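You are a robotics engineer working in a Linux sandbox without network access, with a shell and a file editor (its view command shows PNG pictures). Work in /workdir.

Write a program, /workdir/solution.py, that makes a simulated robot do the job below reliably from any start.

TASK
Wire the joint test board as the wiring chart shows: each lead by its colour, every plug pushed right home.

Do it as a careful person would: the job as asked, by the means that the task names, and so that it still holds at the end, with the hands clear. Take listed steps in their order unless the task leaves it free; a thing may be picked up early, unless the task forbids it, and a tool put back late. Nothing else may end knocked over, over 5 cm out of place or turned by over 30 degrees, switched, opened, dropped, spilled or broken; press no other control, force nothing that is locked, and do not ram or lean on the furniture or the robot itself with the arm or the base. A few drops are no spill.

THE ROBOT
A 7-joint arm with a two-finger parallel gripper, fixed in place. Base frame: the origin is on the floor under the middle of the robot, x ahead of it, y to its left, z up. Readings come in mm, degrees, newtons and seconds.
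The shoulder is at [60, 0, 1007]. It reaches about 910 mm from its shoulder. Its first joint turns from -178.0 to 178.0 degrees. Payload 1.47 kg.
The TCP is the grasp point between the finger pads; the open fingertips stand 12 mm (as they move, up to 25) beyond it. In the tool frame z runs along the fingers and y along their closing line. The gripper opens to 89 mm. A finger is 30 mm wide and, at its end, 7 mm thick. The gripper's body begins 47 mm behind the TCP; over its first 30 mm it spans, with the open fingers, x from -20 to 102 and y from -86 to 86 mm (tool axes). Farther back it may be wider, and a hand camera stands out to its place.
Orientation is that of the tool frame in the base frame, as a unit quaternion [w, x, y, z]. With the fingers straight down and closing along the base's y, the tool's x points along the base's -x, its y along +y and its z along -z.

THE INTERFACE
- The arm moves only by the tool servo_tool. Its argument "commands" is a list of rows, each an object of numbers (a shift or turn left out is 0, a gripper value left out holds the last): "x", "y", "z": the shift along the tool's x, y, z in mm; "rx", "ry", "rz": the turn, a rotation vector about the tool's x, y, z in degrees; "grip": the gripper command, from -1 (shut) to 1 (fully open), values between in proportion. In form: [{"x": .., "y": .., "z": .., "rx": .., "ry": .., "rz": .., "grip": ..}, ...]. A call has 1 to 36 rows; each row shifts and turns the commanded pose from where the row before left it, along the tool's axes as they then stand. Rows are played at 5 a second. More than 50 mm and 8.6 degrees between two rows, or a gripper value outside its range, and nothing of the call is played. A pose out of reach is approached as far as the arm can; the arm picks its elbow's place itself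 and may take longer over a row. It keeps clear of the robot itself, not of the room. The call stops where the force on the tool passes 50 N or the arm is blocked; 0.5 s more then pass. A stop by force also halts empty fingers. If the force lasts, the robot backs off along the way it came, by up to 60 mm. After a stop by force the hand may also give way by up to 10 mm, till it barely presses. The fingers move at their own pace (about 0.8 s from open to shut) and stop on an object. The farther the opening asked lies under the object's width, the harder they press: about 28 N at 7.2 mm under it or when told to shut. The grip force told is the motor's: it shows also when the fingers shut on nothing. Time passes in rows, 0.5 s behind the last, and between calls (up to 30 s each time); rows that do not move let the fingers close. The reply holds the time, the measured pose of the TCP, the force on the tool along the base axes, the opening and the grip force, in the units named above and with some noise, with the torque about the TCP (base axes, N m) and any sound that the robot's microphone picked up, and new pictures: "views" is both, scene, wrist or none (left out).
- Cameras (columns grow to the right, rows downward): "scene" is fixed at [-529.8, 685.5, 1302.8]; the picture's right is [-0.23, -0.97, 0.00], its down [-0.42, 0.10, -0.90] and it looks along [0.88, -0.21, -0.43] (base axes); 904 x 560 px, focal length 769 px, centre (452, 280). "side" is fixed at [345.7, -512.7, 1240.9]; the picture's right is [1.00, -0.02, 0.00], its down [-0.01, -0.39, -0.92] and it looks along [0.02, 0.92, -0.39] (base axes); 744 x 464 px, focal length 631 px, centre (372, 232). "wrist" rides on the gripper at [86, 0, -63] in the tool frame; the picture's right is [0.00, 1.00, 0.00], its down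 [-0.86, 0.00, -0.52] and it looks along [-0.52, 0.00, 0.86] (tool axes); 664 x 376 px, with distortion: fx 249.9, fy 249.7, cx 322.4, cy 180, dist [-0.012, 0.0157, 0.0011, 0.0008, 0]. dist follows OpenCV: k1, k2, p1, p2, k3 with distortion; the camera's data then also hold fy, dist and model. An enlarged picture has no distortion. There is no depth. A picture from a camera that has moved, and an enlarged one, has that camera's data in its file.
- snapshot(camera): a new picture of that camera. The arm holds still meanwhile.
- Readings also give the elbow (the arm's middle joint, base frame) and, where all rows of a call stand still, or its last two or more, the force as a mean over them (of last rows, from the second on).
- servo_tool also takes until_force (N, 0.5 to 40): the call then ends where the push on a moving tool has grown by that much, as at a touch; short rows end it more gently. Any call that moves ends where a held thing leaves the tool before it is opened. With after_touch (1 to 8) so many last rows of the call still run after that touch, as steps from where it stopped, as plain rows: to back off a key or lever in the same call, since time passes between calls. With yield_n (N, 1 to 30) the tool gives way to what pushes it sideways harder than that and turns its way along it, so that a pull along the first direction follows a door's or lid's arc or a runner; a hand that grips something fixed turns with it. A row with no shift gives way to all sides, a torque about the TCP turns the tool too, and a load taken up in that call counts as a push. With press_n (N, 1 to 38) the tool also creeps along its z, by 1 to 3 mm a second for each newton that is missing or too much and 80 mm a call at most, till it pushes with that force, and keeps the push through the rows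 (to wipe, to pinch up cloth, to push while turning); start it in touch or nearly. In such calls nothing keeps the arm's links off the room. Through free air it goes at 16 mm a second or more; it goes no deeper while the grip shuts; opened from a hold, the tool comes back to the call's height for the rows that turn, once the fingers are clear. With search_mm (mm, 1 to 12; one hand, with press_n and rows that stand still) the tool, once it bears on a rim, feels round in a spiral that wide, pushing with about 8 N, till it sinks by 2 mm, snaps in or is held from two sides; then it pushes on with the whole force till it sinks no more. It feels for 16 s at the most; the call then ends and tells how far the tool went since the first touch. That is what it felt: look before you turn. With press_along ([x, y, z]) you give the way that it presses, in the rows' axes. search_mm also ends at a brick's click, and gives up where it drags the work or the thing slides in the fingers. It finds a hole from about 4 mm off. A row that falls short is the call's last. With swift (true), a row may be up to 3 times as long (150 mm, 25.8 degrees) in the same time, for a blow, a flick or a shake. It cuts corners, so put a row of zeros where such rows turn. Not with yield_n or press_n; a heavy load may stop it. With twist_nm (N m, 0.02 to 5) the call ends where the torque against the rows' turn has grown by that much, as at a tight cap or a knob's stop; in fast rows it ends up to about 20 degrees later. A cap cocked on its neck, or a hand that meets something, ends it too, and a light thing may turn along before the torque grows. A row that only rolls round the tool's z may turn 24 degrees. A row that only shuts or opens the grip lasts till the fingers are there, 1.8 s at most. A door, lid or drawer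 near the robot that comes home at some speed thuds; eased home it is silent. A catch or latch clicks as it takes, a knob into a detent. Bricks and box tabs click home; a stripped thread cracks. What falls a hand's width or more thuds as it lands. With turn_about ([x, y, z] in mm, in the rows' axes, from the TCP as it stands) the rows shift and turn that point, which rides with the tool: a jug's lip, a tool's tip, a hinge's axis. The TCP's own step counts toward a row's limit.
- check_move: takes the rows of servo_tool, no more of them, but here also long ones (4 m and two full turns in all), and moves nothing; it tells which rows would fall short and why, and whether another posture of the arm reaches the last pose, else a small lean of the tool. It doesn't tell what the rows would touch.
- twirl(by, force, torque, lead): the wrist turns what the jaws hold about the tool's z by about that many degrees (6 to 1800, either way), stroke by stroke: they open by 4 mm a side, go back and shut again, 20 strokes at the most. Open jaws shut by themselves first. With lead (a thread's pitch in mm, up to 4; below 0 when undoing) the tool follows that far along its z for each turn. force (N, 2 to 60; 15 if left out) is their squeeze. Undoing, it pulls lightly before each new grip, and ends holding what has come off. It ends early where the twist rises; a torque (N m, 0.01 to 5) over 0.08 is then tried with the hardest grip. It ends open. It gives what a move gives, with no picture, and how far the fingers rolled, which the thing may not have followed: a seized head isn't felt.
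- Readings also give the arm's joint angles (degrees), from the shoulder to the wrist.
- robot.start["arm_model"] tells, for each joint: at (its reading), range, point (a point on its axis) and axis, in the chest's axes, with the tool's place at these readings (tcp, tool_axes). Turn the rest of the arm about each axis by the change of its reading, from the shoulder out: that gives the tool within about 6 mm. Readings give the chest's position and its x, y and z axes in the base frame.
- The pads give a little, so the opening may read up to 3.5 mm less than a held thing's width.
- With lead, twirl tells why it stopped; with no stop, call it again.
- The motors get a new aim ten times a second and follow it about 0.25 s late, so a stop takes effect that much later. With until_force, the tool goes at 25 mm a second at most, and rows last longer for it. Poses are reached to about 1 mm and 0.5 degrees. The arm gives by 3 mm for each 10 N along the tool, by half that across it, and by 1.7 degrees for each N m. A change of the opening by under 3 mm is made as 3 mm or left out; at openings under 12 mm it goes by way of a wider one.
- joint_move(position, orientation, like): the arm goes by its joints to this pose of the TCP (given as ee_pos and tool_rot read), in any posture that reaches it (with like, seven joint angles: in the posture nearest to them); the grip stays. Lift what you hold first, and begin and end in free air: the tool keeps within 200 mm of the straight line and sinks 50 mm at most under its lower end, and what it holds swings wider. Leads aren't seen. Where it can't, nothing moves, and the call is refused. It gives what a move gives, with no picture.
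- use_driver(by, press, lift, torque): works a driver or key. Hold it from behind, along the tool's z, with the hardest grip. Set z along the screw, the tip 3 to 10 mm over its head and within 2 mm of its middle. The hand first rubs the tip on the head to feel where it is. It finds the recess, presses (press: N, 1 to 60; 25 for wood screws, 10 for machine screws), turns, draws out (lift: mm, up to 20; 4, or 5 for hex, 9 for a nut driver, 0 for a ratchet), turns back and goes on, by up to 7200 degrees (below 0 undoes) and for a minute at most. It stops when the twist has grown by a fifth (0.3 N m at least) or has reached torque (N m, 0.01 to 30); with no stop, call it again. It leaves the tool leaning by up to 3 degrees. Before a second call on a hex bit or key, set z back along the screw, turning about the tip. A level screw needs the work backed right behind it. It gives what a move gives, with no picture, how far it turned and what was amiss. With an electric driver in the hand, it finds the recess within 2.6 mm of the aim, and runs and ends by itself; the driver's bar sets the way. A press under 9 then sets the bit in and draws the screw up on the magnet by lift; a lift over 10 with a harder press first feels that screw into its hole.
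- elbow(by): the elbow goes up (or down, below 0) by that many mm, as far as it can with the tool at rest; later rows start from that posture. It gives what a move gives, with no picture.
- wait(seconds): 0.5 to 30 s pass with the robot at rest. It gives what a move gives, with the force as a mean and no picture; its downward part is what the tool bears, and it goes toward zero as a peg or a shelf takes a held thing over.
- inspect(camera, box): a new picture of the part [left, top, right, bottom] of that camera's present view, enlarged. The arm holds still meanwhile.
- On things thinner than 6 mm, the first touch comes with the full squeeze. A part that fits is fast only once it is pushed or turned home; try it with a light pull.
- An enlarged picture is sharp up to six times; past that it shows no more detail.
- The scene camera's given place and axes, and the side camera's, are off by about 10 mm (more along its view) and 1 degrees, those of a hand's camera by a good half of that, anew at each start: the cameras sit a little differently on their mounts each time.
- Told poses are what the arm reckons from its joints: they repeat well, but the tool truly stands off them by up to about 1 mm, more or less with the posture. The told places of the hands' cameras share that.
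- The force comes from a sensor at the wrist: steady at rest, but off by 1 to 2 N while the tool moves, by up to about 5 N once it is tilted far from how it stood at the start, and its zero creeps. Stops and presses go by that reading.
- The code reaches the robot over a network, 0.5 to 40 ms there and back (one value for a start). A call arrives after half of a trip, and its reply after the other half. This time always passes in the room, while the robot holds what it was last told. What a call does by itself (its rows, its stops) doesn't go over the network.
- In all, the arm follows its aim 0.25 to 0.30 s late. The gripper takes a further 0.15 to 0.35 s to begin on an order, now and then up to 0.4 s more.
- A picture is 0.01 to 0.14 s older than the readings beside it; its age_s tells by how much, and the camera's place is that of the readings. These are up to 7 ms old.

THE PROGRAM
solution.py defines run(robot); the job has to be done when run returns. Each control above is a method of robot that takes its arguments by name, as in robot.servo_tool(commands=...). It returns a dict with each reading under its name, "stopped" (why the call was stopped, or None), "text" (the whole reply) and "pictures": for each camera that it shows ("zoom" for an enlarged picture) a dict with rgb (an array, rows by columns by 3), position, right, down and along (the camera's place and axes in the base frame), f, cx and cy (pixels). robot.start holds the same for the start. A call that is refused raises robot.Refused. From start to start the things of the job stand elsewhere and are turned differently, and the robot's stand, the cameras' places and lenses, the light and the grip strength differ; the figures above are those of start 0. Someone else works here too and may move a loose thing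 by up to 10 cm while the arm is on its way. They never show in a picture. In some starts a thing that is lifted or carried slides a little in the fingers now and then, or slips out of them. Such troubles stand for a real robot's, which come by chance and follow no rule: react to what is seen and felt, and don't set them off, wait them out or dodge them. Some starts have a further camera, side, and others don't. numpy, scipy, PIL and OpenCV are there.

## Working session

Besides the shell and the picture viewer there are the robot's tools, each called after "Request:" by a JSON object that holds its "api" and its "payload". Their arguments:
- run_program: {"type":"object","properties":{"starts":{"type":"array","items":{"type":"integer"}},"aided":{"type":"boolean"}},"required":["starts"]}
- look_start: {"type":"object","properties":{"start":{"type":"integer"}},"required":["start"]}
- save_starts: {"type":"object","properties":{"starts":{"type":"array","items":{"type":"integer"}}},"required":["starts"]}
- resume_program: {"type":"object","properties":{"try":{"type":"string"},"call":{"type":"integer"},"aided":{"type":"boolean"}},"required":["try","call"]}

Start 0 reads:
time_s: 0.0
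ee_pos: [455.6, -82.1, 1038.9]
tool_rot: [0.0, -0.001, 1.0, 0.0]
wrist_force: [0.0, 0.0, 0.0]
wrist_torque: [0.0, 0.0, 0.0]
width: 88.8
grip_force: 0.1
joint angles: [-40.3, -16.3, 25.0, 120.2, 7.1, 74.7, 162.0]
elbow: [46.8, 40.1, 1301.9]
chest position: [0.1, 0.1, 1007.1]
chest axes: [[1.0, 0.0004, 0.0], [-0.0004, 1.0, 0.0], [0.0, 0.0, 1.0]]
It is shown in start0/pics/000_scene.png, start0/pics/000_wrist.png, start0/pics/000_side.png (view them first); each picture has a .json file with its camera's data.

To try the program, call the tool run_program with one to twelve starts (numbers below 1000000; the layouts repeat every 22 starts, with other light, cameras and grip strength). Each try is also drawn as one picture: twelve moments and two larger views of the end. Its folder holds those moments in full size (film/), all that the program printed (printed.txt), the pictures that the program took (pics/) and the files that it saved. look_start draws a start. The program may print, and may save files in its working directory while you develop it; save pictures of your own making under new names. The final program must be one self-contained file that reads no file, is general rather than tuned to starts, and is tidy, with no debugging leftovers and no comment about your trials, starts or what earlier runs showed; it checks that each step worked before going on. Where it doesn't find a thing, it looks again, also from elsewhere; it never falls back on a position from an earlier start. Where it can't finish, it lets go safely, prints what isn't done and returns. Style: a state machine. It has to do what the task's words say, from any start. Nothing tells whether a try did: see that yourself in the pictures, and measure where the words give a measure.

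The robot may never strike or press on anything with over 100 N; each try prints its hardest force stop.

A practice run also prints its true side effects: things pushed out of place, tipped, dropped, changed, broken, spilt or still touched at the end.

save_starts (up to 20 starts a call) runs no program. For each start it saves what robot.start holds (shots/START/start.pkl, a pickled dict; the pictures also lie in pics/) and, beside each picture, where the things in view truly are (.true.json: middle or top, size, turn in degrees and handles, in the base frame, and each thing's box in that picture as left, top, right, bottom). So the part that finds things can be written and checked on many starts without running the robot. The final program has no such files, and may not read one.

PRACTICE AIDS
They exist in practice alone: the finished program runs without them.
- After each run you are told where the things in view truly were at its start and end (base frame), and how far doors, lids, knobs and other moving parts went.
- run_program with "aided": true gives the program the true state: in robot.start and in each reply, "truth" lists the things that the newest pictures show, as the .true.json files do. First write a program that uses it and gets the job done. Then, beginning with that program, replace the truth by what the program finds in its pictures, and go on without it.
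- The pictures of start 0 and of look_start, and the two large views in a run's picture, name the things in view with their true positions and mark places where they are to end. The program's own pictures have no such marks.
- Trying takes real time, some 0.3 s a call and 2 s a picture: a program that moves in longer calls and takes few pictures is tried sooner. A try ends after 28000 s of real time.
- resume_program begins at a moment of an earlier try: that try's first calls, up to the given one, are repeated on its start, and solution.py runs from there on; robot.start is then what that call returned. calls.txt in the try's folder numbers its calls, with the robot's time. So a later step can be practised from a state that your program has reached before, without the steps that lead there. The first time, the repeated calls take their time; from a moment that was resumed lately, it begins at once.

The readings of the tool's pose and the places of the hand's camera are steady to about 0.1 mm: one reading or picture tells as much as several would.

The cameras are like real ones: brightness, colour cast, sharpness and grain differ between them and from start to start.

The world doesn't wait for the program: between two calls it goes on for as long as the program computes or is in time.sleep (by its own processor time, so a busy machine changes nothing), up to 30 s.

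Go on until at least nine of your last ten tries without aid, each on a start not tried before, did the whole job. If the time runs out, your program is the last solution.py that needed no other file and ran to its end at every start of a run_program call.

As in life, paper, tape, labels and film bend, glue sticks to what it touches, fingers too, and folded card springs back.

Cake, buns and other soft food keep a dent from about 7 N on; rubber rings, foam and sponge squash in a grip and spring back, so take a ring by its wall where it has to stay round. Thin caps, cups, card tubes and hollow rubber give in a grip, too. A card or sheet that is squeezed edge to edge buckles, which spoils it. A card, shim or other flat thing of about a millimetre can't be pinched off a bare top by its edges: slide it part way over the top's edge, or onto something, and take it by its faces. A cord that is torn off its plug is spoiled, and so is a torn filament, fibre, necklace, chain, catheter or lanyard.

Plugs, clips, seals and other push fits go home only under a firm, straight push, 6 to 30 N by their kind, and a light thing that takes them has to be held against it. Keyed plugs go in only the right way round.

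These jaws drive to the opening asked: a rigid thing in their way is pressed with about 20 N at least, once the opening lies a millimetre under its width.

```bash
cd /workdir; ls -laR . | head -50; cat start0/pics/*.json; nproc; free -g; python3 --version
```

```text
.:
total 16
drwxr-xr-x  4 agent agent 4096 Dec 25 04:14 .
drwxr-xr-x 22 root  root  4096 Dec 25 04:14 ..
drwxr-xr-x  2 agent agent 4096 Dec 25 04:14 pics
drwxr-xr-x  3 agent agent 4096 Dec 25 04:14 start0

./pics:
total 8
drwxr-xr-x 2 agent agent 4096 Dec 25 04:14 .
drwxr-xr-x 4 agent agent 4096 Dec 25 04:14 ..

./start0:
total 12
drwxr-xr-x 3 agent agent 4096 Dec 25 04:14 .
drwxr-xr-x 4 agent agent 4096 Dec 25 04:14 ..
drwxr-xr-x 2 agent agent 4096 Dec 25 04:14 pics

./start0/pics:
total 1432
drwxr-xr-x 2 agent agent   4096 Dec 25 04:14 .
drwxr-xr-x 3 agent agent   4096 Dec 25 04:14 ..
-rw-r--r-- 1 agent agent    196 Jan  1  1970 000_scene.json
-rw-r--r-- 1 agent agent 629598 Jan  1  1970 000_scene.png
-rw-r--r-- 1 agent agent    196 Jan  1  1970 000_side.json
-rw-r--r-- 1 agent agent 470557 Jan  1  1970 000_side.png
-rw-r--r-- 1 agent agent    272 Jan  1  1970 000_wrist.json
-rw-r--r-- 1 agent agent 341857 Jan  1  1970 000_wrist.png
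{"position": [-529.8, 685.5, 1302.8], "right": [-0.2284, -0.9736, 0.0], "down": [-0.421, 0.0988, -0.9017], "along": [0.8778, -0.206, -0.4324], "f": 769.3, "cx": 452.0, "cy": 280.0, "age_s": 0.049}{"position": [345.7, -512.7, 1240.9], "right": [0.9998, -0.0191, 0.0], "down": [-0.0075, -0.392, -0.9199], "along": [0.0175, 0.9198, -0.3921], "f": 630.6, "cx": 372.0, "cy": 232.0, "age_s": 0.058}{"position": [368.4, -82.1, 1102.6], "right": [-0.0015, 1.0, -0.0017], "down": [0.8557, 0.0021, 0.5175], "along": [0.5175, -0.0007, -0.8557], "f": 249.9, "cx": 322.4, "cy": 180.0, "fy": 249.7, "dist": [-0.012, 0.0157, 0.0011, 0.0008, 0], "model": "radial", "age_s": 0.028}2
               total        used        free      shared  buff/cache   available
Mem:               3           0           3           0           0           3
Swap:              0           0           0
Python 3.13.15
```

View /workdir/start0/pics/000_scene.png

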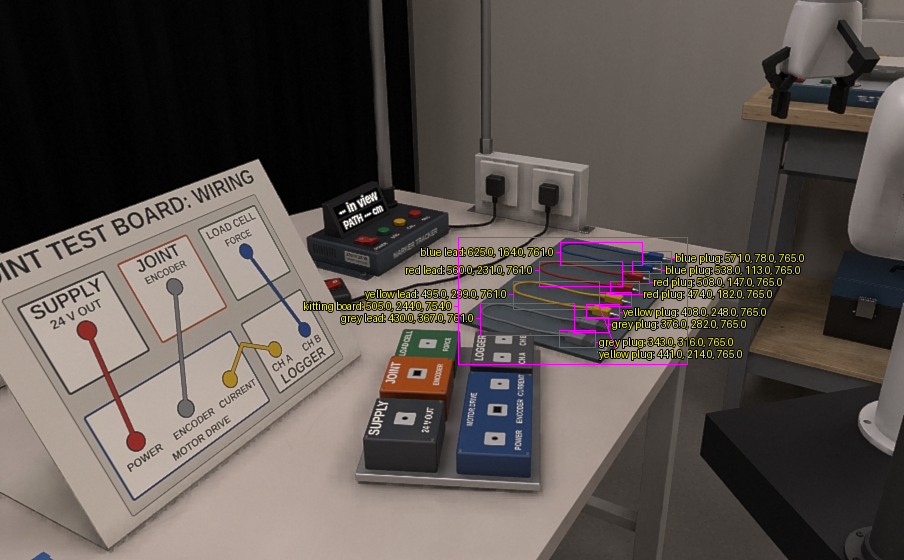

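View /workdir/start0/pics/000_wrist.png

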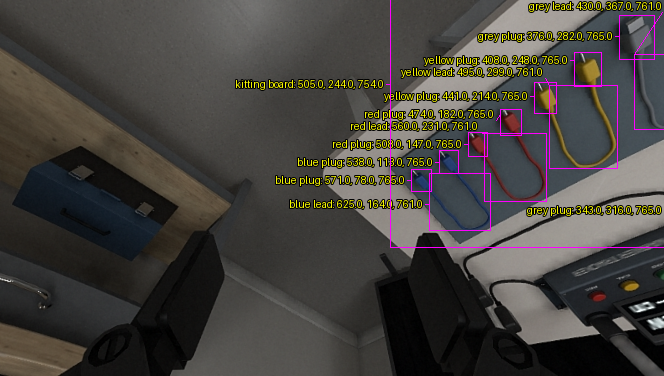

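View /workdir/start0/pics/000_side.png

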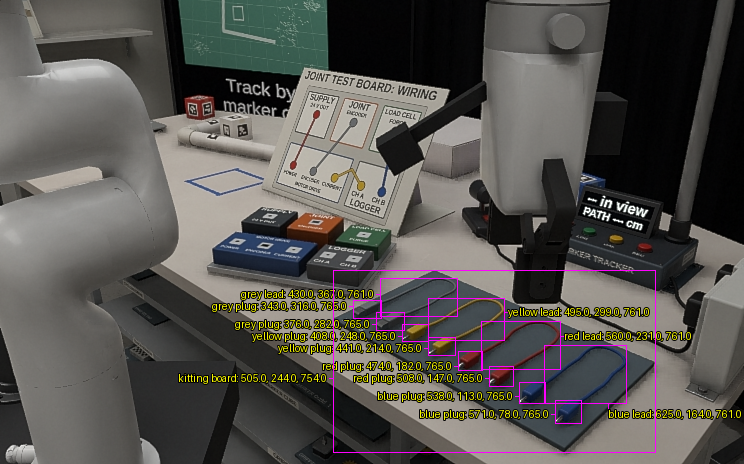

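Request:
{"api": "save_starts", "payload": {"starts": [0,1,2,3,4,5,6,7,8,9,10,11,12,13,14,15,16,17,18,19]}}

```text
shots/0: start.pkl, pics/000_scene.true.json, pics/000_wrist.true.json, pics/000_side.true.json
shots/1: start.pkl, pics/000_scene.true.json, pics/000_wrist.true.json, pics/000_side.true.json
shots/2: start.pkl, pics/000_scene.true.json, pics/000_wrist.true.json, pics/000_side.true.json
shots/3: start.pkl, pics/000_scene.true.json, pics/000_wrist.true.json, pics/000_side.true.json
shots/4: start.pkl, pics/000_scene.true.json, pics/000_wrist.true.json, pics/000_side.true.json
shots/5: start.pkl, pics/000_scene.true.json, pics/000_wrist.true.json, pics/000_side.true.json
shots/6: start.pkl, pics/000_scene.true.json, pics/000_wrist.true.json, pics/000_side.true.json
shots/7: start.pkl, pics/000_scene.true.json, pics/000_wrist.true.json, pics/000_side.true.json
shots/8: start.pkl, pics/000_scene.true.json, pics/000_wrist.true.json, pics/000_side.true.json
shots/9: start.pkl, pics/000_scene.true.json, pics/000_wrist.true.json, pics/000_side.true.json
shots/10: start.pkl, pics/000_scene.true.json, pics/000_wrist.true.json, pics/000_side.true.json
shots/11: start.pkl, pics/000_scene.true.json, pics/000_wrist.true.json, pics/000_side.true.json
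shots/12: start.pkl, pics/000_scene.true.json, pics/000_wrist.true.json, pics/000_side.true.json
shots/13: start.pkl, pics/000_scene.true.json, pics/000_wrist.true.json, pics/000_side.true.json
shots/14: start.pkl, pics/000_scene.true.json, pics/000_wrist.true.json, pics/000_side.true.json
shots/15: start.pkl, pics/000_scene.true.json, pics/000_wrist.true.json, pics/000_side.true.json
shots/16: start.pkl, pics/000_scene.true.json, pics/000_wrist.true.json, pics/000_side.true.json
shots/17: start.pkl, pics/000_scene.true.json, pics/000_wrist.true.json, pics/000_side.true.json
shots/18: start.pkl, pics/000_scene.true.json, pics/000_wrist.true.json, pics/000_side.true.json
shots/19: start.pkl, pics/000_scene.true.json, pics/000_wrist.true.json, pics/000_side.true.json
```

```bash
cd /workdir; ls -la shots/0 shots/0/pics; cat shots/0/pics/000_scene.true.json; echo; python3 -c "
import pickle
s=pickle.load(open('shots/0/start.pkl','rb'))
for k,v in s.items():
    if k=='pictures':
        for c,p in v.items():
            print(c,{kk:(vv if kk!='rgb' else vv.shape) for kk,vv in p.items()})
    else: print(k,repr(v))
"; pip list 2>/dev/null
```

```text
shots/0:
total 3244
drwxr-xr-x  3 agent agent    4096 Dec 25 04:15 .
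drwxr-xr-x 22 agent agent    4096 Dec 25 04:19 ..
drwxr-xr-x  2 agent agent    4096 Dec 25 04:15 pics
-rw-r--r--  1 agent agent 3306526 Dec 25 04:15 start.pkl

shots/0/pics:
total 1440
drwxr-xr-x 2 agent agent   4096 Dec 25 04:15 .
drwxr-xr-x 3 agent agent   4096 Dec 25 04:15 ..
-rw-r--r-- 1 agent agent    196 Jan  1  1970 000_scene.json
-rw-r--r-- 1 agent agent 636150 Jan  1  1970 000_scene.png
-rw-r--r-- 1 agent agent   2377 Jan  1  1970 000_scene.true.json
-rw-r--r-- 1 agent agent    196 Jan  1  1970 000_side.json
-rw-r--r-- 1 agent agent 462904 Jan  1  1970 000_side.png
-rw-r--r-- 1 agent agent   2377 Jan  1  1970 000_side.true.json
-rw-r--r-- 1 agent agent    272 Jan  1  1970 000_wrist.json
-rw-r--r-- 1 agent agent 332087 Jan  1  1970 000_wrist.png
-rw-r--r-- 1 agent agent   2369 Jan  1  1970 000_wrist.true.json
{"time_s": 0.0, "things": [{"name": "red lead", "centre": [560.0, 231.0, 761.0], "corners": [[611.0, 254.0, 760.0], [590.0, 283.0, 760.0], [490.0, 197.0, 765.0], [523.0, 162.0, 765.0]], "top_z": 765.0, "box": [539, 261, 622, 286]}, {"name": "red plug", "centre": [474.0, 182.0, 765.0], "size": [14.0, 14.0, 46.0], "yaw": -46.0, "tilt": 90, "foot_top_z": [758.0, 772.0], "box": [610, 281, 639, 294]}, {"name": "red plug", "centre": [508.0, 147.0, 765.0], "size": [14.0, 14.0, 46.0], "yaw": -46.0, "tilt": 90, "foot_top_z": [758.0, 772.0], "box": [622, 271, 649, 283]}, {"name": "grey lead", "centre": [430.0, 367.0, 761.0], "corners": [[484.0, 394.0, 760.0], [459.0, 422.0, 760.0], [359.0, 332.0, 765.0], [393.0, 298.0, 765.0]], "top_z": 765.0, "box": [480, 303, 574, 335]}, {"name": "grey plug", "centre": [343.0, 316.0, 765.0], "size": [16.0, 14.0, 50.0], "yaw": -46.0, "tilt": 90, "foot_top_z": [758.0, 772.0], "box": [559, 330, 595, 347]}, {"name": "grey plug", "centre":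 [376.0, 282.0, 765.0], "size": [16.0, 14.0, 50.0], "yaw": -46.0, "tilt": 90, "foot_top_z": [758.0, 772.0], "box": [574, 317, 608, 332]}, {"name": "yellow lead", "centre": [495.0, 299.0, 761.0], "corners": [[546.0, 326.0, 760.0], [520.0, 351.0, 760.0], [424.0, 264.0, 765.0], [458.0, 230.0, 765.0]], "top_z": 765.0, "box": [513, 281, 599, 309]}, {"name": "yellow plug", "centre": [408.0, 248.0, 765.0], "size": [14.0, 14.0, 51.0], "yaw": -46.0, "tilt": 90, "foot_top_z": [758.0, 772.0], "box": [586, 304, 619, 318]}, {"name": "yellow plug", "centre": [441.0, 214.0, 765.0], "size": [14.0, 14.0, 51.0], "yaw": -46.0, "tilt": 90, "foot_top_z": [758.0, 772.0], "box": [599, 292, 631, 306]}, {"name": "blue lead", "centre": [625.0, 164.0, 761.0], "corners": [[679.0, 191.0, 760.0], [655.0, 219.0, 760.0], [555.0, 129.0, 765.0], [588.0, 94.0, 765.0]], "top_z": 765.0, "box": [560, 242, 642, 265]}, {"name": "blue plug", "centre": [538.0, 113.0, 765.0], "size": [14.0, 14.0, 51.0], "yaw": -46.0, "tilt": 90, "foot_top_z": [758.0, 772.0], "box": [632, 261, 661, 273]}, {"name": "blue plug", "centre": [571.0, 78.0, 765.0], "size": [14.0, 14.0, 51.0], "yaw": -46.0, "tilt": 90, "foot_top_z": [758.0, 772.0], "box": [642, 251, 671, 263]}, {"name": "kitting board", "centre": [505.0, 244.0, 754.0], "size": [380.0, 230.0, 8.0], "yaw": -46.0, "tilt": 0, "foot_top_z": [750.0, 758.0], "box": [458, 237, 687, 364]}]}
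stopped None
text 'time_s: 0.0\nee_pos: [455.6, -82.1, 1038.9]\ntool_rot: [0.0, -0.001, 1.0, 0.0]\nwrist_force: [0.0, 0.0, 0.0]\nwrist_torque: [0.0, 0.0, 0.0]\nwidth: 88.8\ngrip_force: 0.1\njoint angles: [-40.3, -16.3, 25.0, 120.2, 7.1, 74.7, 162.0]\nelbow: [46.8, 40.1, 1301.9]\nchest position: [0.1, 0.1, 1007.1]\nchest axes: [[1.0, 0.0004, 0.0], [-0.0004, 1.0, 0.0], [0.0, 0.0, 1.0]]'
time_s 0.0
ee_pos [455.6, -82.1, 1038.9]
tool_rot [0.0, -0.001, 1.0, 0.0]
wrist_force [0.0, 0.0, 0.0]
wrist_torque [0.0, 0.0, 0.0]
width 88.8
grip_force 0.1
joint angles [-40.3, -16.3, 25.0, 120.2, 7.1, 74.7, 162.0]
elbow [46.8, 40.1, 1301.9]
chest position [0.1, 0.1, 1007.1]
chest axes [[1.0, 0.0004, 0.0], [-0.0004, 1.0, 0.0], [0.0, 0.0, 1.0]]
scene {'position': array([-529.8,  685.5, 1302.8]), 'right': array([-0.2284, -0.9736,  0.    ]), 'down': array([-0.421 ,  0.0988, -0.9017]), 'along': array([ 0.8778, -0.206 , -0.4324]), 'f': 769.3, 'cx': 452.0, 'cy': 280.0, 'age_s': 0.049, 'rgb': (560, 904, 3)}
wrist {'position': array([ 368.4,  -82.1, 1102.6]), 'right': array([-0.0015,  1.    , -0.0017]), 'down': array([0.8557, 0.0021, 0.5175]), 'along': array([ 5.175e-01, -7.000e-04, -8.557e-01]), 'f': 249.9, 'cx': 322.4, 'cy': 180.0, 'fy': 249.7, 'dist': array([-0.012 ,  0.0157,  0.0011,  0.0008,  0.    ]), 'model': 'radial', 'age_s': 0.028, 'rgb': (376, 664, 3)}
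side {'position': array([ 345.7, -512.7, 1240.9]), 'right': array([ 0.9998, -0.0191,  0.    ]), 'down': array([-0.0075, -0.392 , -0.9199]), 'along': array([ 0.0175,  0.9198, -0.3921]), 'f': 630.6, 'cx': 372.0, 'cy': 232.0, 'age_s': 0.058, 'rgb': (464, 744, 3)}
arm_model {'at': [-40.27, -16.26, 25.03, 120.2, 7.07, 74.69, 161.97], 'range': [[-175.0, 175.0], [-116.0, 118.0], [-175.0, 175.0], [-3.0, 181.0], [-175.0, 175.0], [-95.0, 178.0], [-175.0, 175.0]], 'point': [[60.0, 0.0, 0.0], [60.0, 0.0, 0.0], [-2.6, 53.0, 281.3], [46.6, 40.5, 294.6], [383.1, -58.8, 278.5], [383.1, -58.8, 278.5], [455.4, -82.2, 181.5]], 'axis': [[0.0, 0.0, 1.0], [0.6464, 0.763, 0.0], [-0.2137, 0.181, 0.96], [0.2757, 0.9539, -0.1185], [0.9175, -0.2979, -0.2637], [0.3089, 0.9511, 0.0002], [0.0004, 0.0001, -1.0]], 'slides': [False, False, False, False, False, False, False], 'tcp': [455.4, -82.2, 31.7], 'tool_axes': [[-1.0, -0.0006, -0.0004], [-0.0006, 1.0, 0.0001], [0.0004, 0.0001, -1.0]]}
```

Request:
{"api": "save_starts", "payload": {"starts": [20,21]}}

```text
shots/20: start.pkl, pics/000_scene.true.json, pics/000_wrist.true.json, pics/000_side.true.json
shots/21: start.pkl, pics/000_scene.true.json, pics/000_wrist.true.json, pics/000_side.true.json
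```

```bash
cd /workdir; mkdir -p tmp; cat > tmp/mont.py <<'E'
import sys,cv2,numpy as np
def mont(ims,cols,out):
    h=max(i.shape[0] for i in ims); w=max(i.shape[1] for i in ims)
    rows=(len(ims)+cols-1)//cols
    M=np.zeros((rows*h,cols*w,3),np.uint8)
    for k,i in enumerate(ims):
        M[(k//cols)*h:(k//cols)*h+i.shape[0],(k%cols)*w:(k%cols)*w+i.shape[1]]=i
    cv2.imwrite(out,M)
if __name__=='__main__':
    out=sys.argv[1]; cols=int(sys.argv[2]); sc=float(sys.argv[3])
    ims=[]
    for f in sys.argv[4:]:
        i=cv2.imread(f); i=cv2.resize(i,None,fx=sc,fy=sc,interpolation=cv2.INTER_AREA if sc<1 else cv2.INTER_CUBIC)
        cv2.putText(i,f[-32:],(3,12),0,0.45,(0,255,255),1); ims.append(i)
    mont(ims,cols,out)
E
python3 tmp/mont.py tmp/m1.png 2 1 shots/{1,2,3,4,5,6}/pics/000_scene.png
python3 - <<'E'
import pickle,json,numpy as np
for i in range(22):
    s=pickle.load(open(f'/workdir/shots/{i}/start.pkl','rb'))
    t=json.load(open(f'/workdir/shots/{i}/pics/000_scene.true.json'))
    kb=[x for x in t['things'] if x['name']=='kitting board']
    print(i,s['ee_pos'],s['tool_rot'],s['chest position'],{c:(p['rgb'].shape[:2],round(p['f'])) for c,p in s['pictures'].items()},s['pictures']['scene']['position'],[(k['centre'],k['yaw']) for k in kb], len(t['things']))
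E
```

```text
0 [455.6, -82.1, 1038.9] [0.0, -0.001, 1.0, 0.0] [0.1, 0.1, 1007.1] {'scene': ((560, 904), 769), 'wrist': ((376, 664), 250), 'side': ((464, 744), 631)} [-529.8  685.5 1302.8] [([505.0, 244.0, 754.0], -46.0)] 13
1 [316.0, 414.4, 1069.0] [0.0, 0.0, 1.0, 0.0] [0.2, -0.1, 1007.0] {'scene': ((560, 904), 768), 'wrist': ((376, 664), 250), 'side': ((464, 744), 631)} [-536.4  636.  1482.6] [([422.0, 309.0, 754.0], -35.0)] 15
2 [303.4, 347.6, 1019.4] [0.0, 0.0, 1.0, 0.0] [-0.1, -0.1, 1007.0] {'scene': ((560, 904), 769), 'wrist': ((376, 664), 250), 'side': ((464, 744), 637)} [-396.6  815.8 1302.2] [([620.0, 304.0, 754.0], -44.0)] 14
3 [347.3, 143.2, 1043.9] [0.0, 0.0, 1.0, 0.0] [0.0, -0.0, 1007.0] {'scene': ((560, 904), 769), 'wrist': ((376, 664), 250), 'side': ((464, 744), 637)} [-387.4  590.9 1492.5] [([566.0, 292.0, 754.0], -51.0)] 13
4 [373.9, 186.5, 1097.6] [-0.001, 0.0, 1.0, 0.0] [-0.1, -0.0, 1007.2] {'scene': ((560, 904), 769), 'wrist': ((376, 664), 250), 'side': ((464, 744), 637)} [-443.9  912.3 1229.2] [([553.0, 304.0, 754.0], -43.0)] 13
5 [473.6, 62.8, 1006.4] [0.0, 0.0, 1.0, 0.0] [-0.1, 0.0, 1007.1] {'scene': ((560, 904), 769), 'wrist': ((376, 664), 250), 'side': ((464, 744), 624)} [-497.8  601.7 1137.6] [([562.0, 189.0, 754.0], -44.0)] 13
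6 [499.1, 88.2, 1045.5] [0.0, -0.001, 1.0, 0.0] [-0.1, 0.0, 1007.1] {'scene': ((560, 904), 769), 'wrist': ((376, 664), 250), 'side': ((464, 744), 590)} [-411.1  618.9 1384.8] [([583.0, 280.0, 754.0], -42.0)] 13
7 [460.7, 43.5, 1043.5] [-0.001, 0.001, 1.0, -0.001] [0.1, 0.1, 1007.1] {'scene': ((560, 904), 769), 'wrist': ((376, 664), 250), 'side': ((464, 744), 625)} [-303.6  586.7 1518.2] [([582.0, 176.0, 754.0], -48.0)] 13
8 [448.6, 58.3, 1107.8] [0.001, 0.0, 1.0, 0.0] [-0.0, -0.1, 1007.1] {'scene': ((560, 904), 769), 'wrist': ((376, 664), 250), 'side': ((464, 744), 637)} [-389.3  957.5 1273.2] [] 12
9 [458.1, -37.6, 1035.5] [0.001, 0.0, 1.0, 0.0] [0.1, -0.1, 1007.0] {'scene': ((560, 904), 769), 'wrist': ((376, 664), 250), 'side': ((464, 744), 637)} [-435.2  583.3 1457.9] [([516.0, 193.0, 754.0], -46.0)] 13
10 [152.7, 481.8, 1045.7] [0.0, 0.0, 1.0, 0.0] [-0.0, 0.0, 1007.0] {'scene': ((560, 904), 730), 'wrist': ((376, 664), 250), 'side': ((464, 744), 572)} [-422.5  509.9 1454.2] [] 13
11 [411.6, 202.7, 1110.5] [0.001, -0.001, 1.0, -0.002] [0.3, 0.2, 1007.0] {'scene': ((560, 904), 769), 'wrist': ((376, 664), 250), 'side': ((464, 744), 637)} [ 408.7 -500.1 1206. ] [([632.0, 240.0, 754.0], -47.0)] 13
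12 [374.5, 380.5, 1085.5] [0.0, 0.0, 1.0, 0.0] [-0.0, -0.1, 1006.9] {'scene': ((560, 904), 769), 'wrist': ((376, 664), 250), 'side': ((464, 744), 585)} [-602.6  904.9 1195.9] [([404.0, 288.0, 754.0], -44.0)] 16
13 [417.3, 45.7, 1020.9] [0.0, -0.001, 1.0, 0.0] [-0.0, 0.1, 1007.0] {'scene': ((560, 904), 769), 'wrist': ((376, 664), 250), 'side': ((464, 744), 637)} [-553.4  928.3 1173.8] [([474.0, 297.0, 754.0], -48.0)] 14
14 [224.8, 348.6, 1041.2] [0.0, 0.0, 1.0, 0.0] [0.0, 0.1, 1006.9] {'scene': ((560, 904), 769), 'wrist': ((376, 664), 250), 'side': ((464, 744), 622)} [-495.2  614.3 1127.7] [] 13
15 [168.1, 316.1, 1107.1] [0.0, 0.0, 1.0, 0.0] [-0.0, 0.1, 1007.0] {'scene': ((560, 904), 769), 'wrist': ((376, 664), 250), 'side': ((464, 744), 613)} [-646.   773.8 1106.1] [([411.0, 246.0, 754.0], -48.0)] 14
16 [143.4, 400.1, 1009.4] [0.0, -0.001, 1.0, 0.001] [-0.2, -0.0, 1007.1] {'scene': ((560, 904), 755), 'wrist': ((376, 664), 250), 'side': ((464, 744), 575)} [-344.5  953.9 1252.5] [] 13
17 [431.6, 134.5, 1042.6] [0.0, 0.0, 1.0, 0.0] [0.2, 0.1, 1006.9] {'scene': ((560, 904), 769), 'wrist': ((376, 664), 250), 'side': ((464, 744), 637)} [-323.2  664.3 1486. ] [([584.0, 281.0, 754.0], -46.0)] 13
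18 [391.4, 3.0, 1092.6] [-0.001, 0.005, 1.0, 0.001] [-0.1, -0.0, 1006.9] {'scene': ((560, 904), 705), 'wrist': ((376, 664), 250), 'side': ((464, 744), 622)} [-394.   901.  1453.8] [] 12
19 [53.7, 525.7, 1038.4] [-0.001, 0.0, 1.0, 0.0] [0.0, 0.1, 1006.9] {'scene': ((560, 904), 714), 'wrist': ((376, 664), 250), 'side': ((464, 744), 580)} [-383.7  905.5 1392.3] [] 13
20 [414.5, 337.2, 1050.8] [0.0, 0.0, 1.0, 0.0] [0.0, -0.1, 1006.9] {'scene': ((560, 904), 769), 'wrist': ((376, 664), 250), 'side': ((464, 744), 584)} [-466.6  716.3 1168.7] [([596.0, 241.0, 754.0], -51.0)] 14
21 [170.6, 333.9, 1017.3] [0.0, 0.0, 1.0, 0.0] [-0.1, -0.2, 1006.9] {'scene': ((560, 904), 769), 'wrist': ((376, 664), 250), 'side': ((464, 744), 537)} [-515.3  969.9 1245.7] [([458.0, 321.0, 754.0], -52.0)] 14
```

View /workdir/tmp/m1.png

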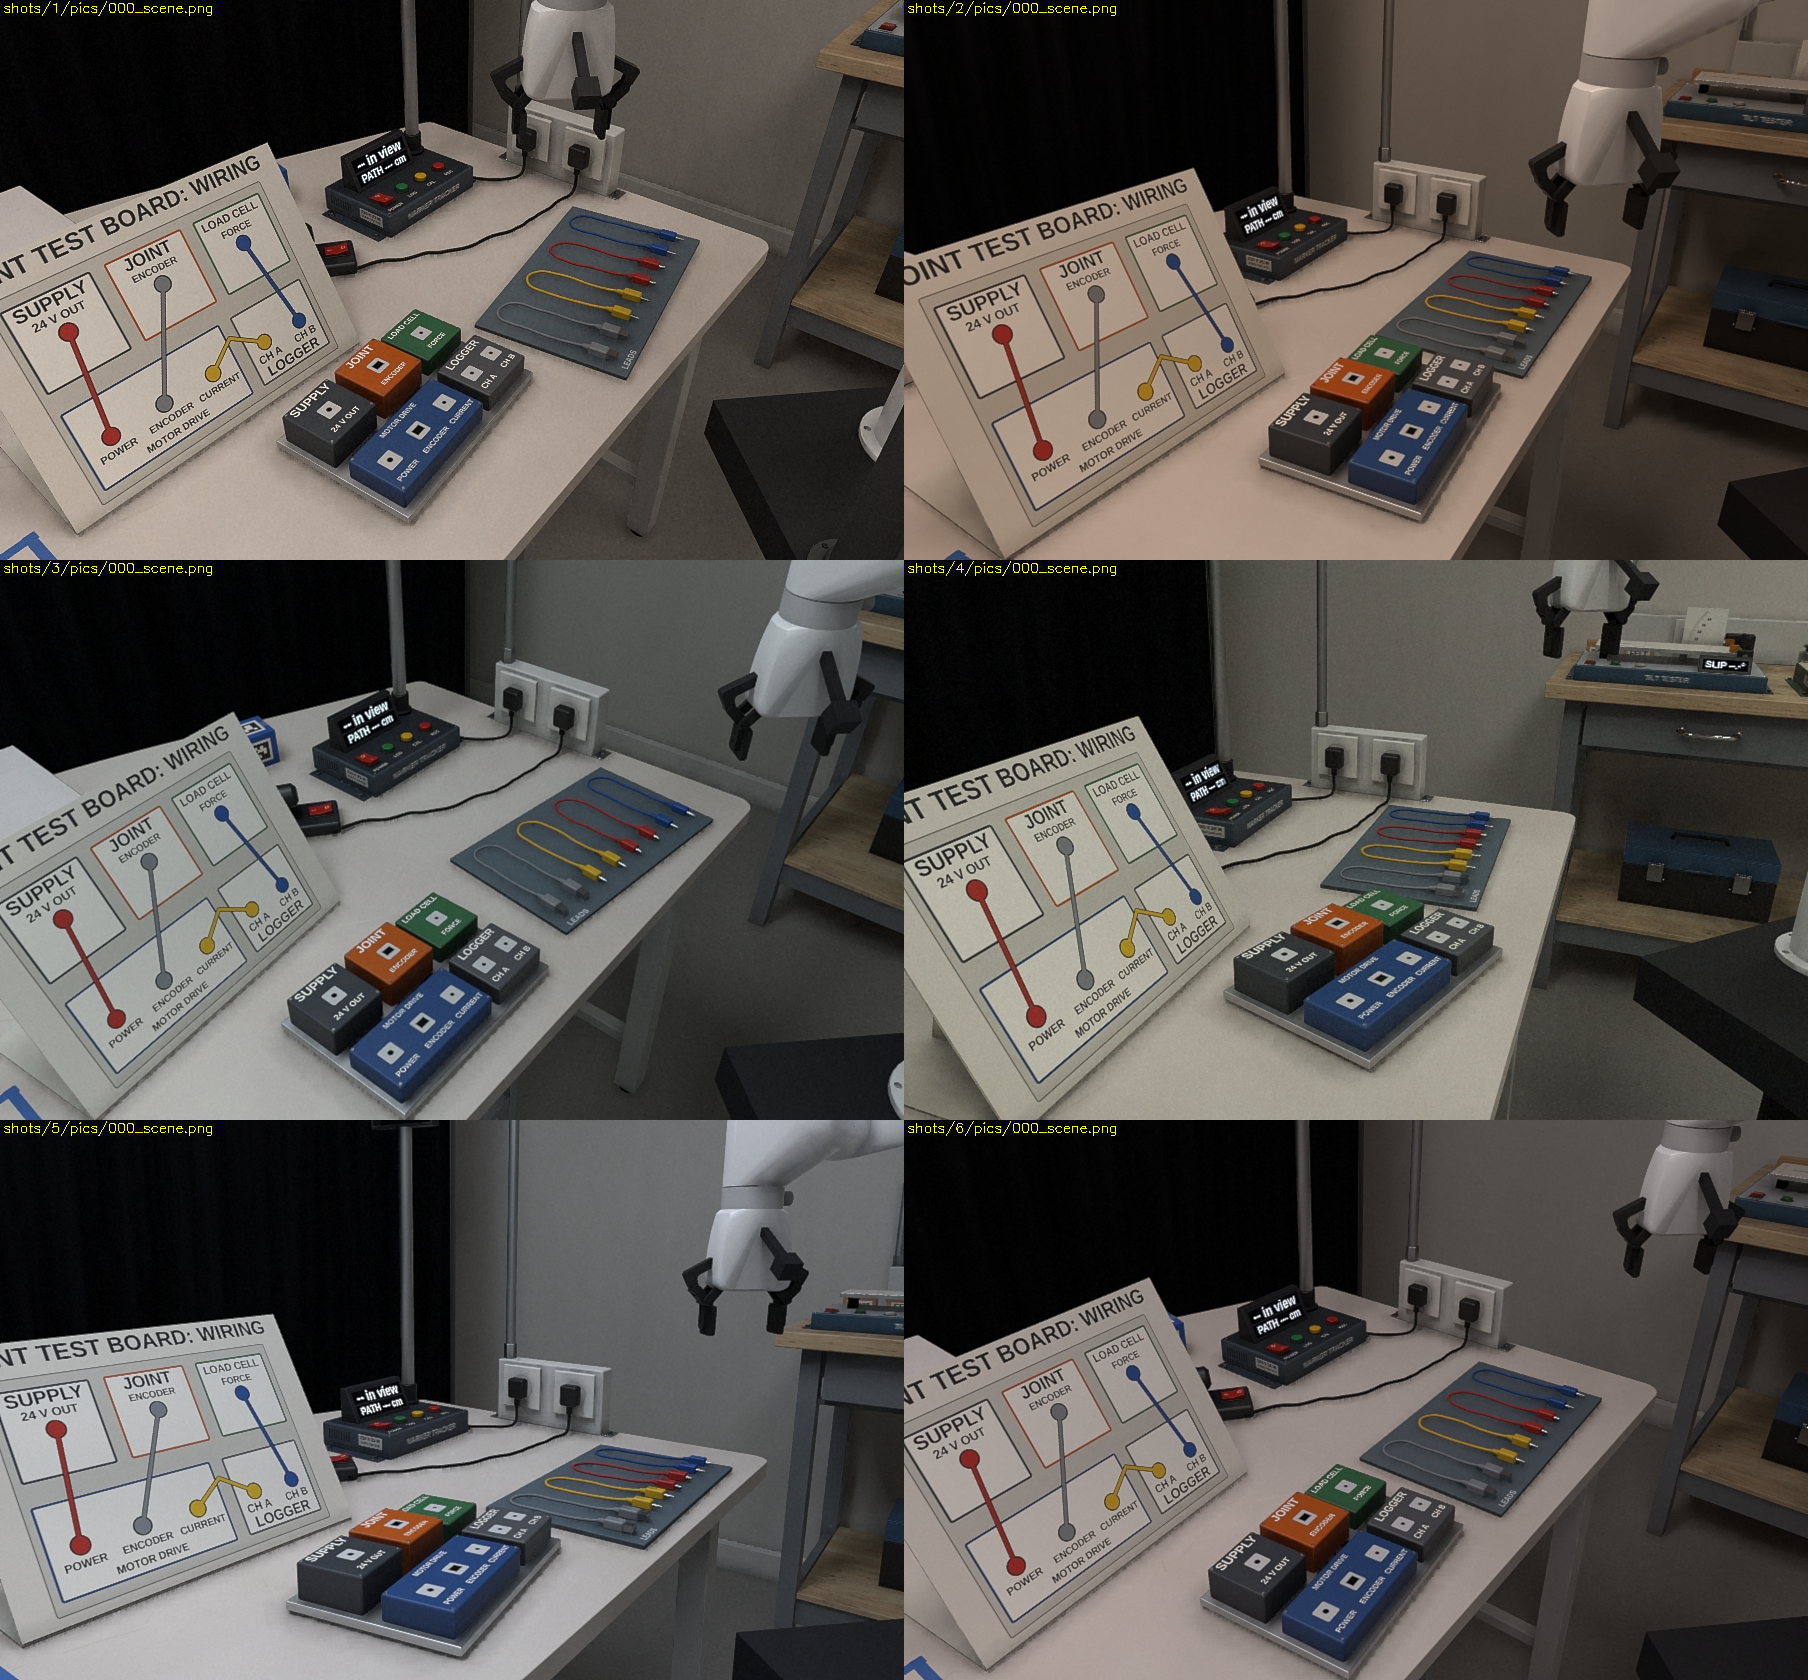

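```bash
cd /workdir; python3 tmp/mont.py tmp/m1.png 3 0.7 shots/{7,8,9,10,11,12,13,14,15,16,17,18,19,20,21}/pics/000_scene.png
python3 - <<'E'
import pickle,json,numpy as np
seen=set()
for i in range(22):
    names={}
    for c in ['scene','wrist','side']:
        t=json.load(open(f'/workdir/shots/{i}/pics/000_{c}.true.json'))
        for x in t['things']:
            names[(x['name'],str(x.get('centre')))]=x
    print(i,[ (k[0],k[1],v.get('yaw')) for k,v in names.items() if 'plug' not in k[0] and 'lead' not in k[0]])
    for k,v in names.items():
        if k[0] not in seen:
            seen.add(k[0]); 
            if i>0: print('    ',v)
E
```

```text
0 [('kitting board', '[505.0, 244.0, 754.0]', -46.0)]
1 [('kitting board', '[422.0, 309.0, 754.0]', -35.0), ('joint test board', '[176.0, 613.0, 777.0]', -40.0), ('violet test lamp cord', '[579.0, 463.0, 756.0]', None)]
     {'name': 'joint test board', 'centre': [176.0, 613.0, 777.0], 'size': [280.0, 200.0, 55.0], 'yaw': -40.0, 'tilt': 0, 'foot_top_z': [750.0, 805.0], 'box': [218, 211, 404, 302]}
     {'name': 'violet test lamp cord', 'centre': [579.0, 463.0, 756.0], 'corners': [[478.0, 692.0, 760.0], [478.0, 692.0, 760.0], [700.0, 276.0, 774.0], [700.0, 276.0, 781.0]], 'top_z': 795.0, 'box': [474, 249, 686, 374]}
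2 [('joint test board', '[346.0, 564.0, 777.0]', -42.0), ('kitting board', '[620.0, 304.0, 754.0]', -44.0)]
3 [('kitting board', '[566.0, 292.0, 754.0]', -51.0)]
4 [('kitting board', '[553.0, 304.0, 754.0]', -43.0)]
5 [('kitting board', '[562.0, 189.0, 754.0]', -44.0)]
6 [('kitting board', '[583.0, 280.0, 754.0]', -42.0)]
7 [('kitting board', '[582.0, 176.0, 754.0]', -48.0)]
8 []
9 [('kitting board', '[516.0, 193.0, 754.0]', -46.0)]
10 [('joint test board', '[311.0, 545.0, 777.0]', -39.0)]
11 [('kitting board', '[632.0, 240.0, 754.0]', -47.0)]
12 [('kitting board', '[404.0, 288.0, 754.0]', -44.0), ('violet test lamp cord', '[544.0, 428.0, 756.0]', None), ('tracker power switch', '[598.0, 598.0, 800.0]', None)]
     {'name': 'violet test lamp plug', 'centre': [672.0, 233.0, 825.0], 'size': [36.0, 40.0, 43.0], 'yaw': -135.0, 'tilt': 90, 'foot_top_z': [805.0, 845.0], 'box': [673, 317, 697, 360]}
     {'name': 'tracker power switch', 'centre': [598.0, 598.0, 800.0], 'handles': [[589.0, 589.0, 804.0]], 'moves': 'turns', 'axis': [0.71, -0.71, 0.0], 'pivot': [598.0, 598.0, 799.0], 'now': -7.0, 'shut_open': [-7.0, 7.0], 'box': [582, 234, 606, 243]}
13 [('kitting board', '[474.0, 297.0, 754.0]', -48.0)]
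14 [('joint test board', '[358.0, 599.0, 777.0]', -43.0)]
15 [('joint test board', '[139.0, 498.0, 777.0]', -35.0), ('kitting board', '[411.0, 246.0, 754.0]', -48.0)]
16 [('joint test board', '[308.0, 536.0, 777.0]', -22.0)]
17 [('kitting board', '[584.0, 281.0, 754.0]', -46.0)]
18 []
19 [('joint test board', '[226.0, 629.0, 777.0]', -39.0)]
20 [('kitting board', '[596.0, 241.0, 754.0]', -51.0), ('joint test board', '[330.0, 563.0, 777.0]', -60.0)]
21 [('kitting board', '[458.0, 321.0, 754.0]', -52.0), ('joint test board', '[215.0, 662.0, 777.0]', -55.0)]
```

View /workdir/tmp/m1.png

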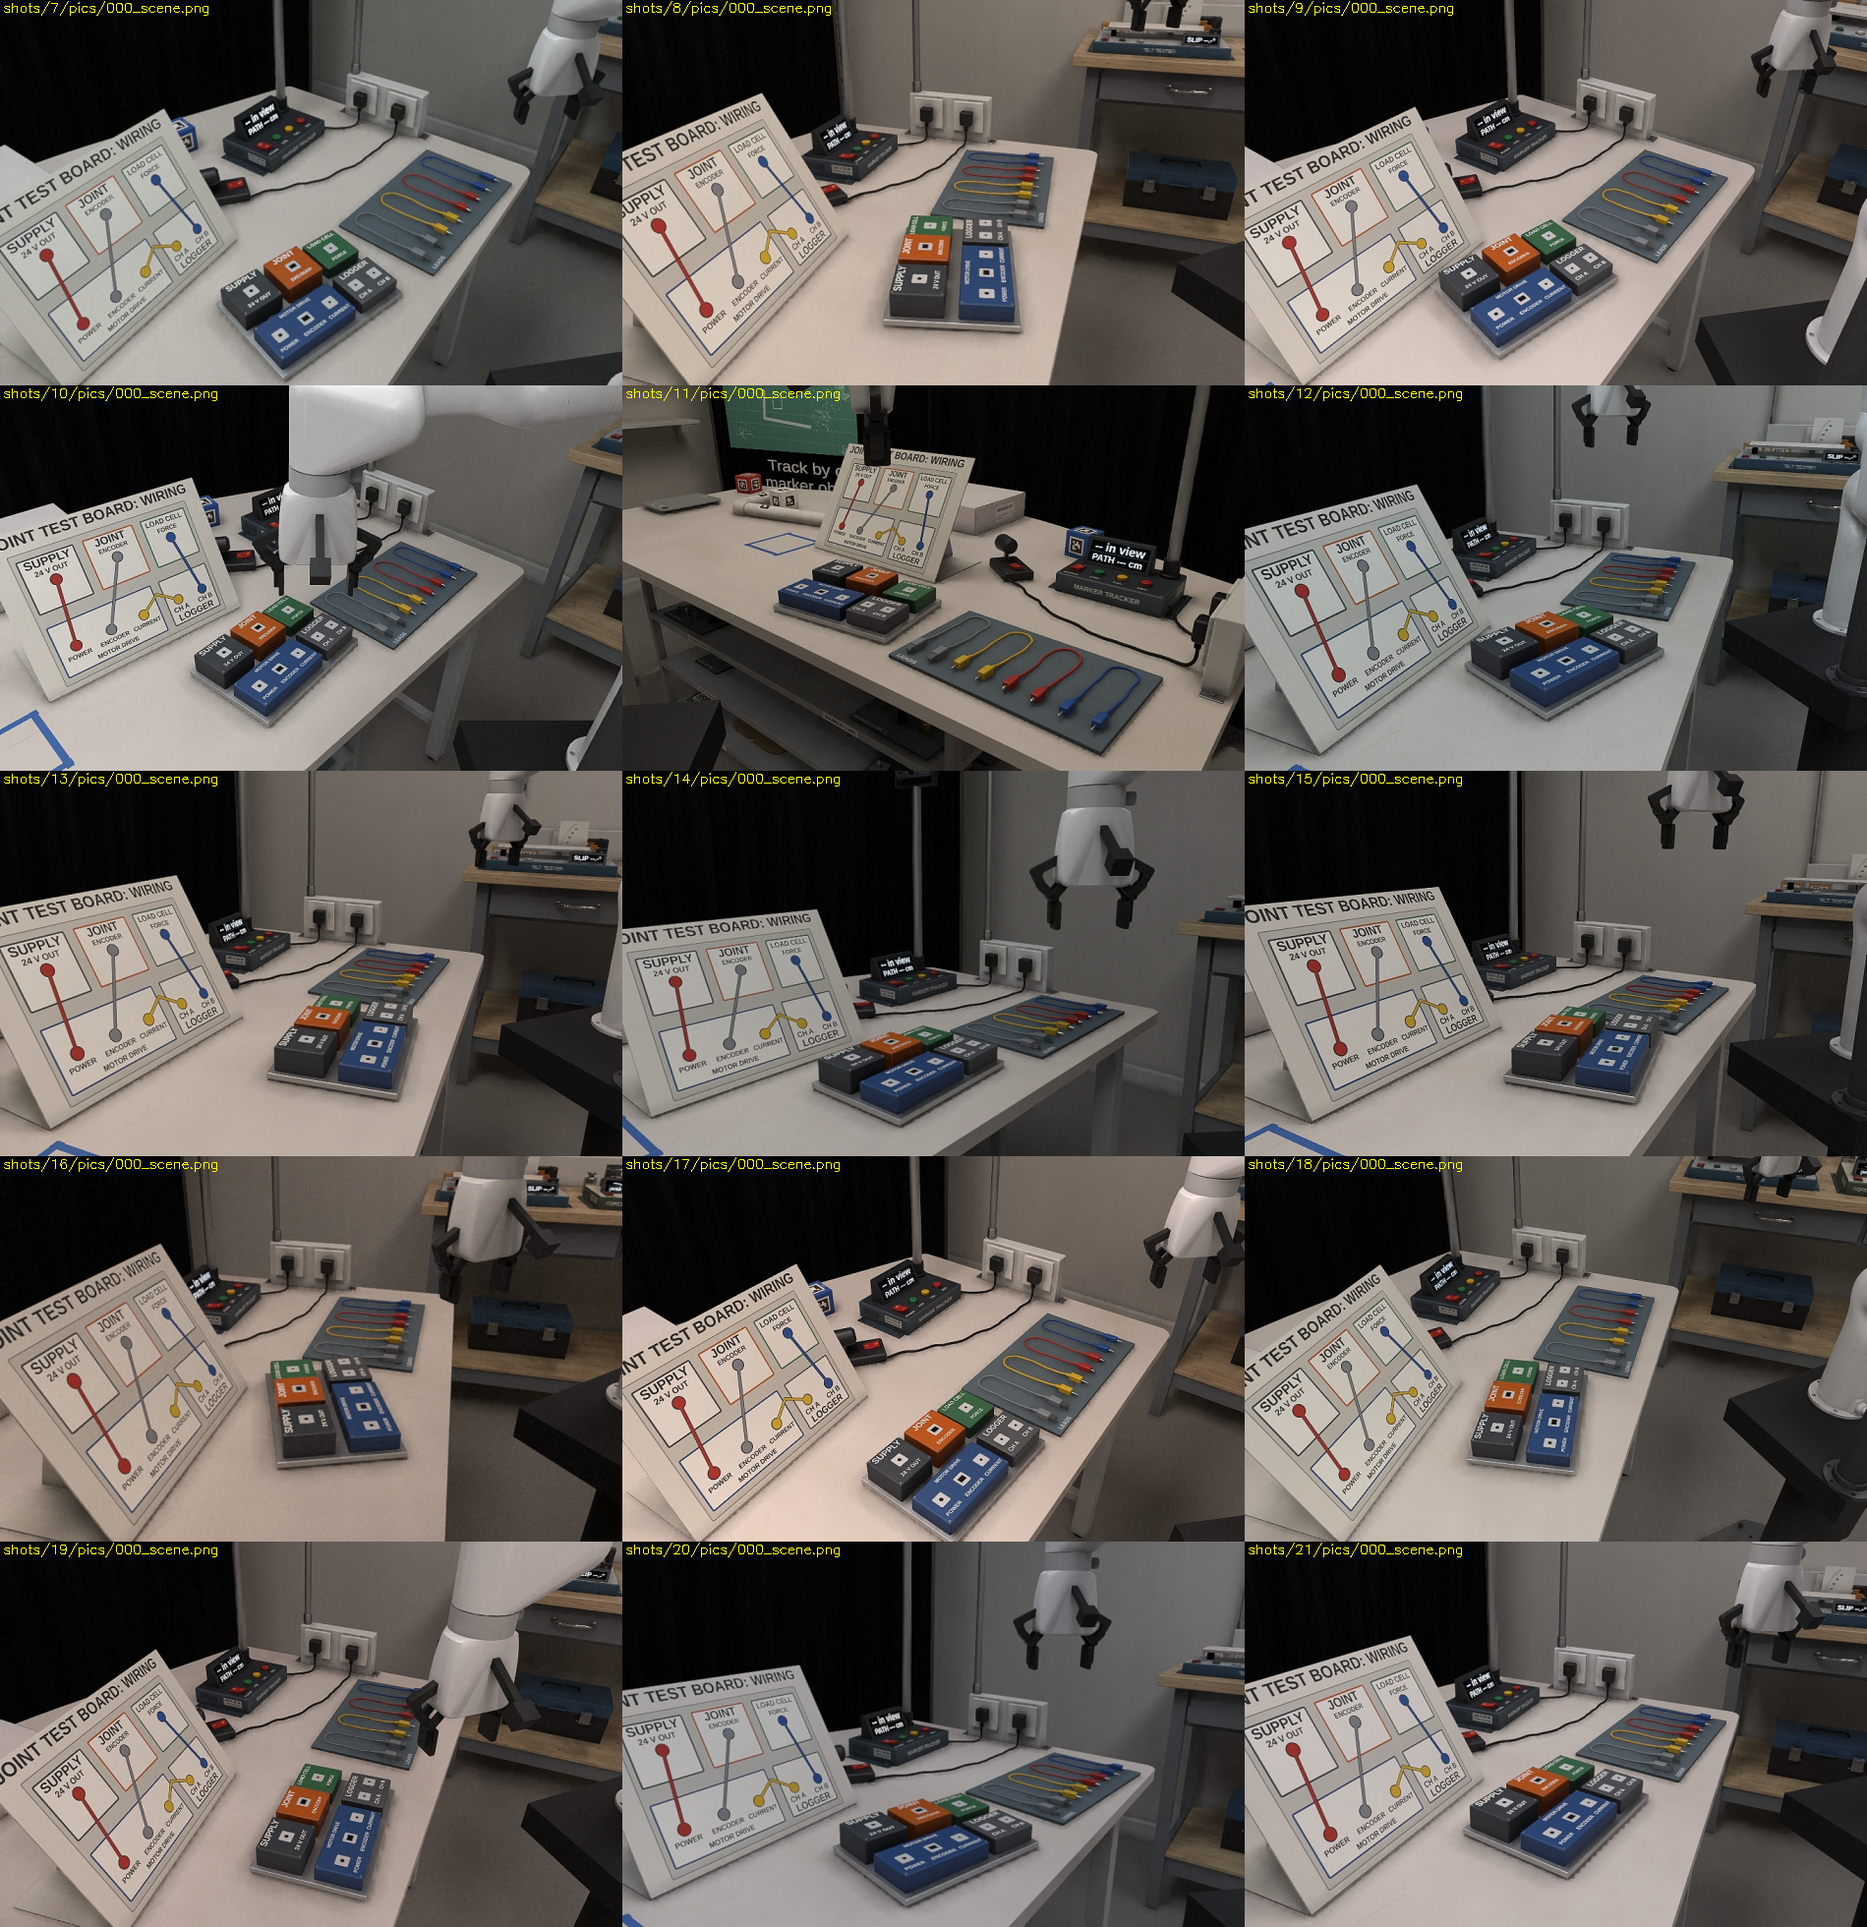

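```bash
cd /workdir; cat > lib0.py <<'E'
import numpy as np, cv2, pickle, json, math
from scipy.spatial.transform import Rotation as Rot
def q2R(q): return Rot.from_quat([q[1],q[2],q[3],q[0]]).as_matrix()
def R2q(R):
    x,y,z,w=Rot.from_matrix(R).as_quat(); return [float(w),float(x),float(y),float(z)]
def unit(v): v=np.asarray(v,float); return v/np.linalg.norm(v)
def rotv(axis,deg): return Rot.from_rotvec(unit(axis)*np.radians(deg)).as_matrix()
UP=np.array([0,0,1.])
def hdir(deg): return np.array([math.cos(math.radians(deg)),math.sin(math.radians(deg)),0])
def tool_R(xaz,tilt=0):
    """tool x toward azimuth xaz, fingers down, then the fingers swung toward +x side by tilt"""
    x=hdir(xaz); z=-UP; y=np.cross(z,x)
    R=np.stack([x,y,z],1)
    return R@rotv([0,1,0],tilt)
def rows_to(p0,R0,p1,R1,step=40,astep=8,grip=None):
    rv=Rot.from_matrix(R0.T@R1).as_rotvec()
    n=max(1,int(math.ceil(max(np.linalg.norm(p1-p0)/step,np.degrees(np.linalg.norm(rv))/astep))))
    rows=[];R=R0
    for k in range(n):
        d=R.T@(p1-p0)/n; r=np.degrees(rv)/n
        row=dict(x=d[0],y=d[1],z=d[2],rx=r[0],ry=r[1],rz=r[2])
        row={k:float(v) for k,v in row.items()}
        if grip is not None: row['grip']=grip
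        rows.append(row); R=R@Rot.from_rotvec(rv/n).as_matrix()
    return rows
class Arm:
    def __init__(s,robot): s.r=robot; s.last=robot.start
    @property
    def p(s): return np.array(s.last['ee_pos'],float)
    @property
    def R(s): return q2R(s.last['tool_rot'])
    def go(s,p,R=None,step=40,astep=8,grip=None,**kw):
        if R is None: R=s.R
        rows=rows_to(s.p,s.R,np.array(p,float),R,step,astep,grip)
        for i in range(0,len(rows),36):
            s.last=s.r.servo_tool(commands=rows[i:i+36],**kw)
            if s.last['stopped']: break
        print('go',np.round(p,1),'->',s.last['ee_pos'],'angerr %.2f'%np.degrees(Rot.from_matrix(s.R.T@R).magnitude()),s.last['stopped'],s.last['joint angles'],s.last['wrist_force'])
        return s.last
    def grip(s,w):
        s.last=s.r.servo_tool(commands=[{'grip':float(np.clip(w/44.5-1,-1,1))}]); return s.last
E
python3 - <<'E'
import pickle,numpy as np
s=pickle.load(open('/workdir/shots/0/start.pkl','rb'))
c=s['pictures']['scene']
def bp(c,u,v,z):
    d=c['along']+c['right']*(u-c['cx'])/c['f']+c['down']*(v-c['cy'])/c['f']
    return c['position']+d*(z-c['position'][2])/d[2]
for n,u,v in [('sup',405,418),('joint',415,373),('load',425,343),('pow',494,438),('enc',497,409),('cur',499,384),('a',502,357),('b',504,340)]:
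    print(n,bp(c,u,v,800).round())
E
cat > mk.sh <<'E'
#!/bin/bash
# build solution.py from lib0.py + an experiment file
cat lib0.py $1 > solution.py
E
chmod +x mk.sh
cat > e1.py <<'E'
def run(robot):
    a=Arm(robot)
    print(robot.start['text']); print(robot.start.get('truth'))
    def look(target,dist,az,el=90,zooms=()):
        R=tool_R(az,31-(90-el))
        al=R@np.array([-0.52,0,0.86]); cam=np.array(target)-al*dist
        p=cam-R@np.array([86,0,-63.])
        a.go(p,R)
        r=robot.snapshot(camera='wrist'); print(r['text']); print(r.get('truth'))
        for b in zooms:
            r=robot.inspect(camera='wrist',box=b); print(r['text'],{k:(v if k!='rgb' else v.shape) for k,v in r['pictures']['zoom'].items()})
    look([440,215,765],260,225,75,[[160,60,500,260]])
    look([375,282,765],170,225,80,[[240,120,420,240]])
    r=robot.inspect(camera='scene',box=[480,100,800,360])
    r=robot.inspect(camera='side',box=[250,80,550,340])
    a.go(a.p+[0,0,100])
    look([215,520,800],240,225,80,[[160,60,500,260],[270,130,380,230]])
    r=robot.inspect(camera='scene',box=[300,100,700,500])
    r=robot.inspect(camera='side',box=[150,0,450,300])
E
./mk.sh e1.py
```

```text
sup [161. 577. 800.]
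joint [248. 549. 800.]
load [316. 523. 800.]
pow [104. 491. 800.]
enc [154. 473. 800.]
cur [202. 457. 800.]
a [260. 436. 800.]
b [300. 421. 800.]
```

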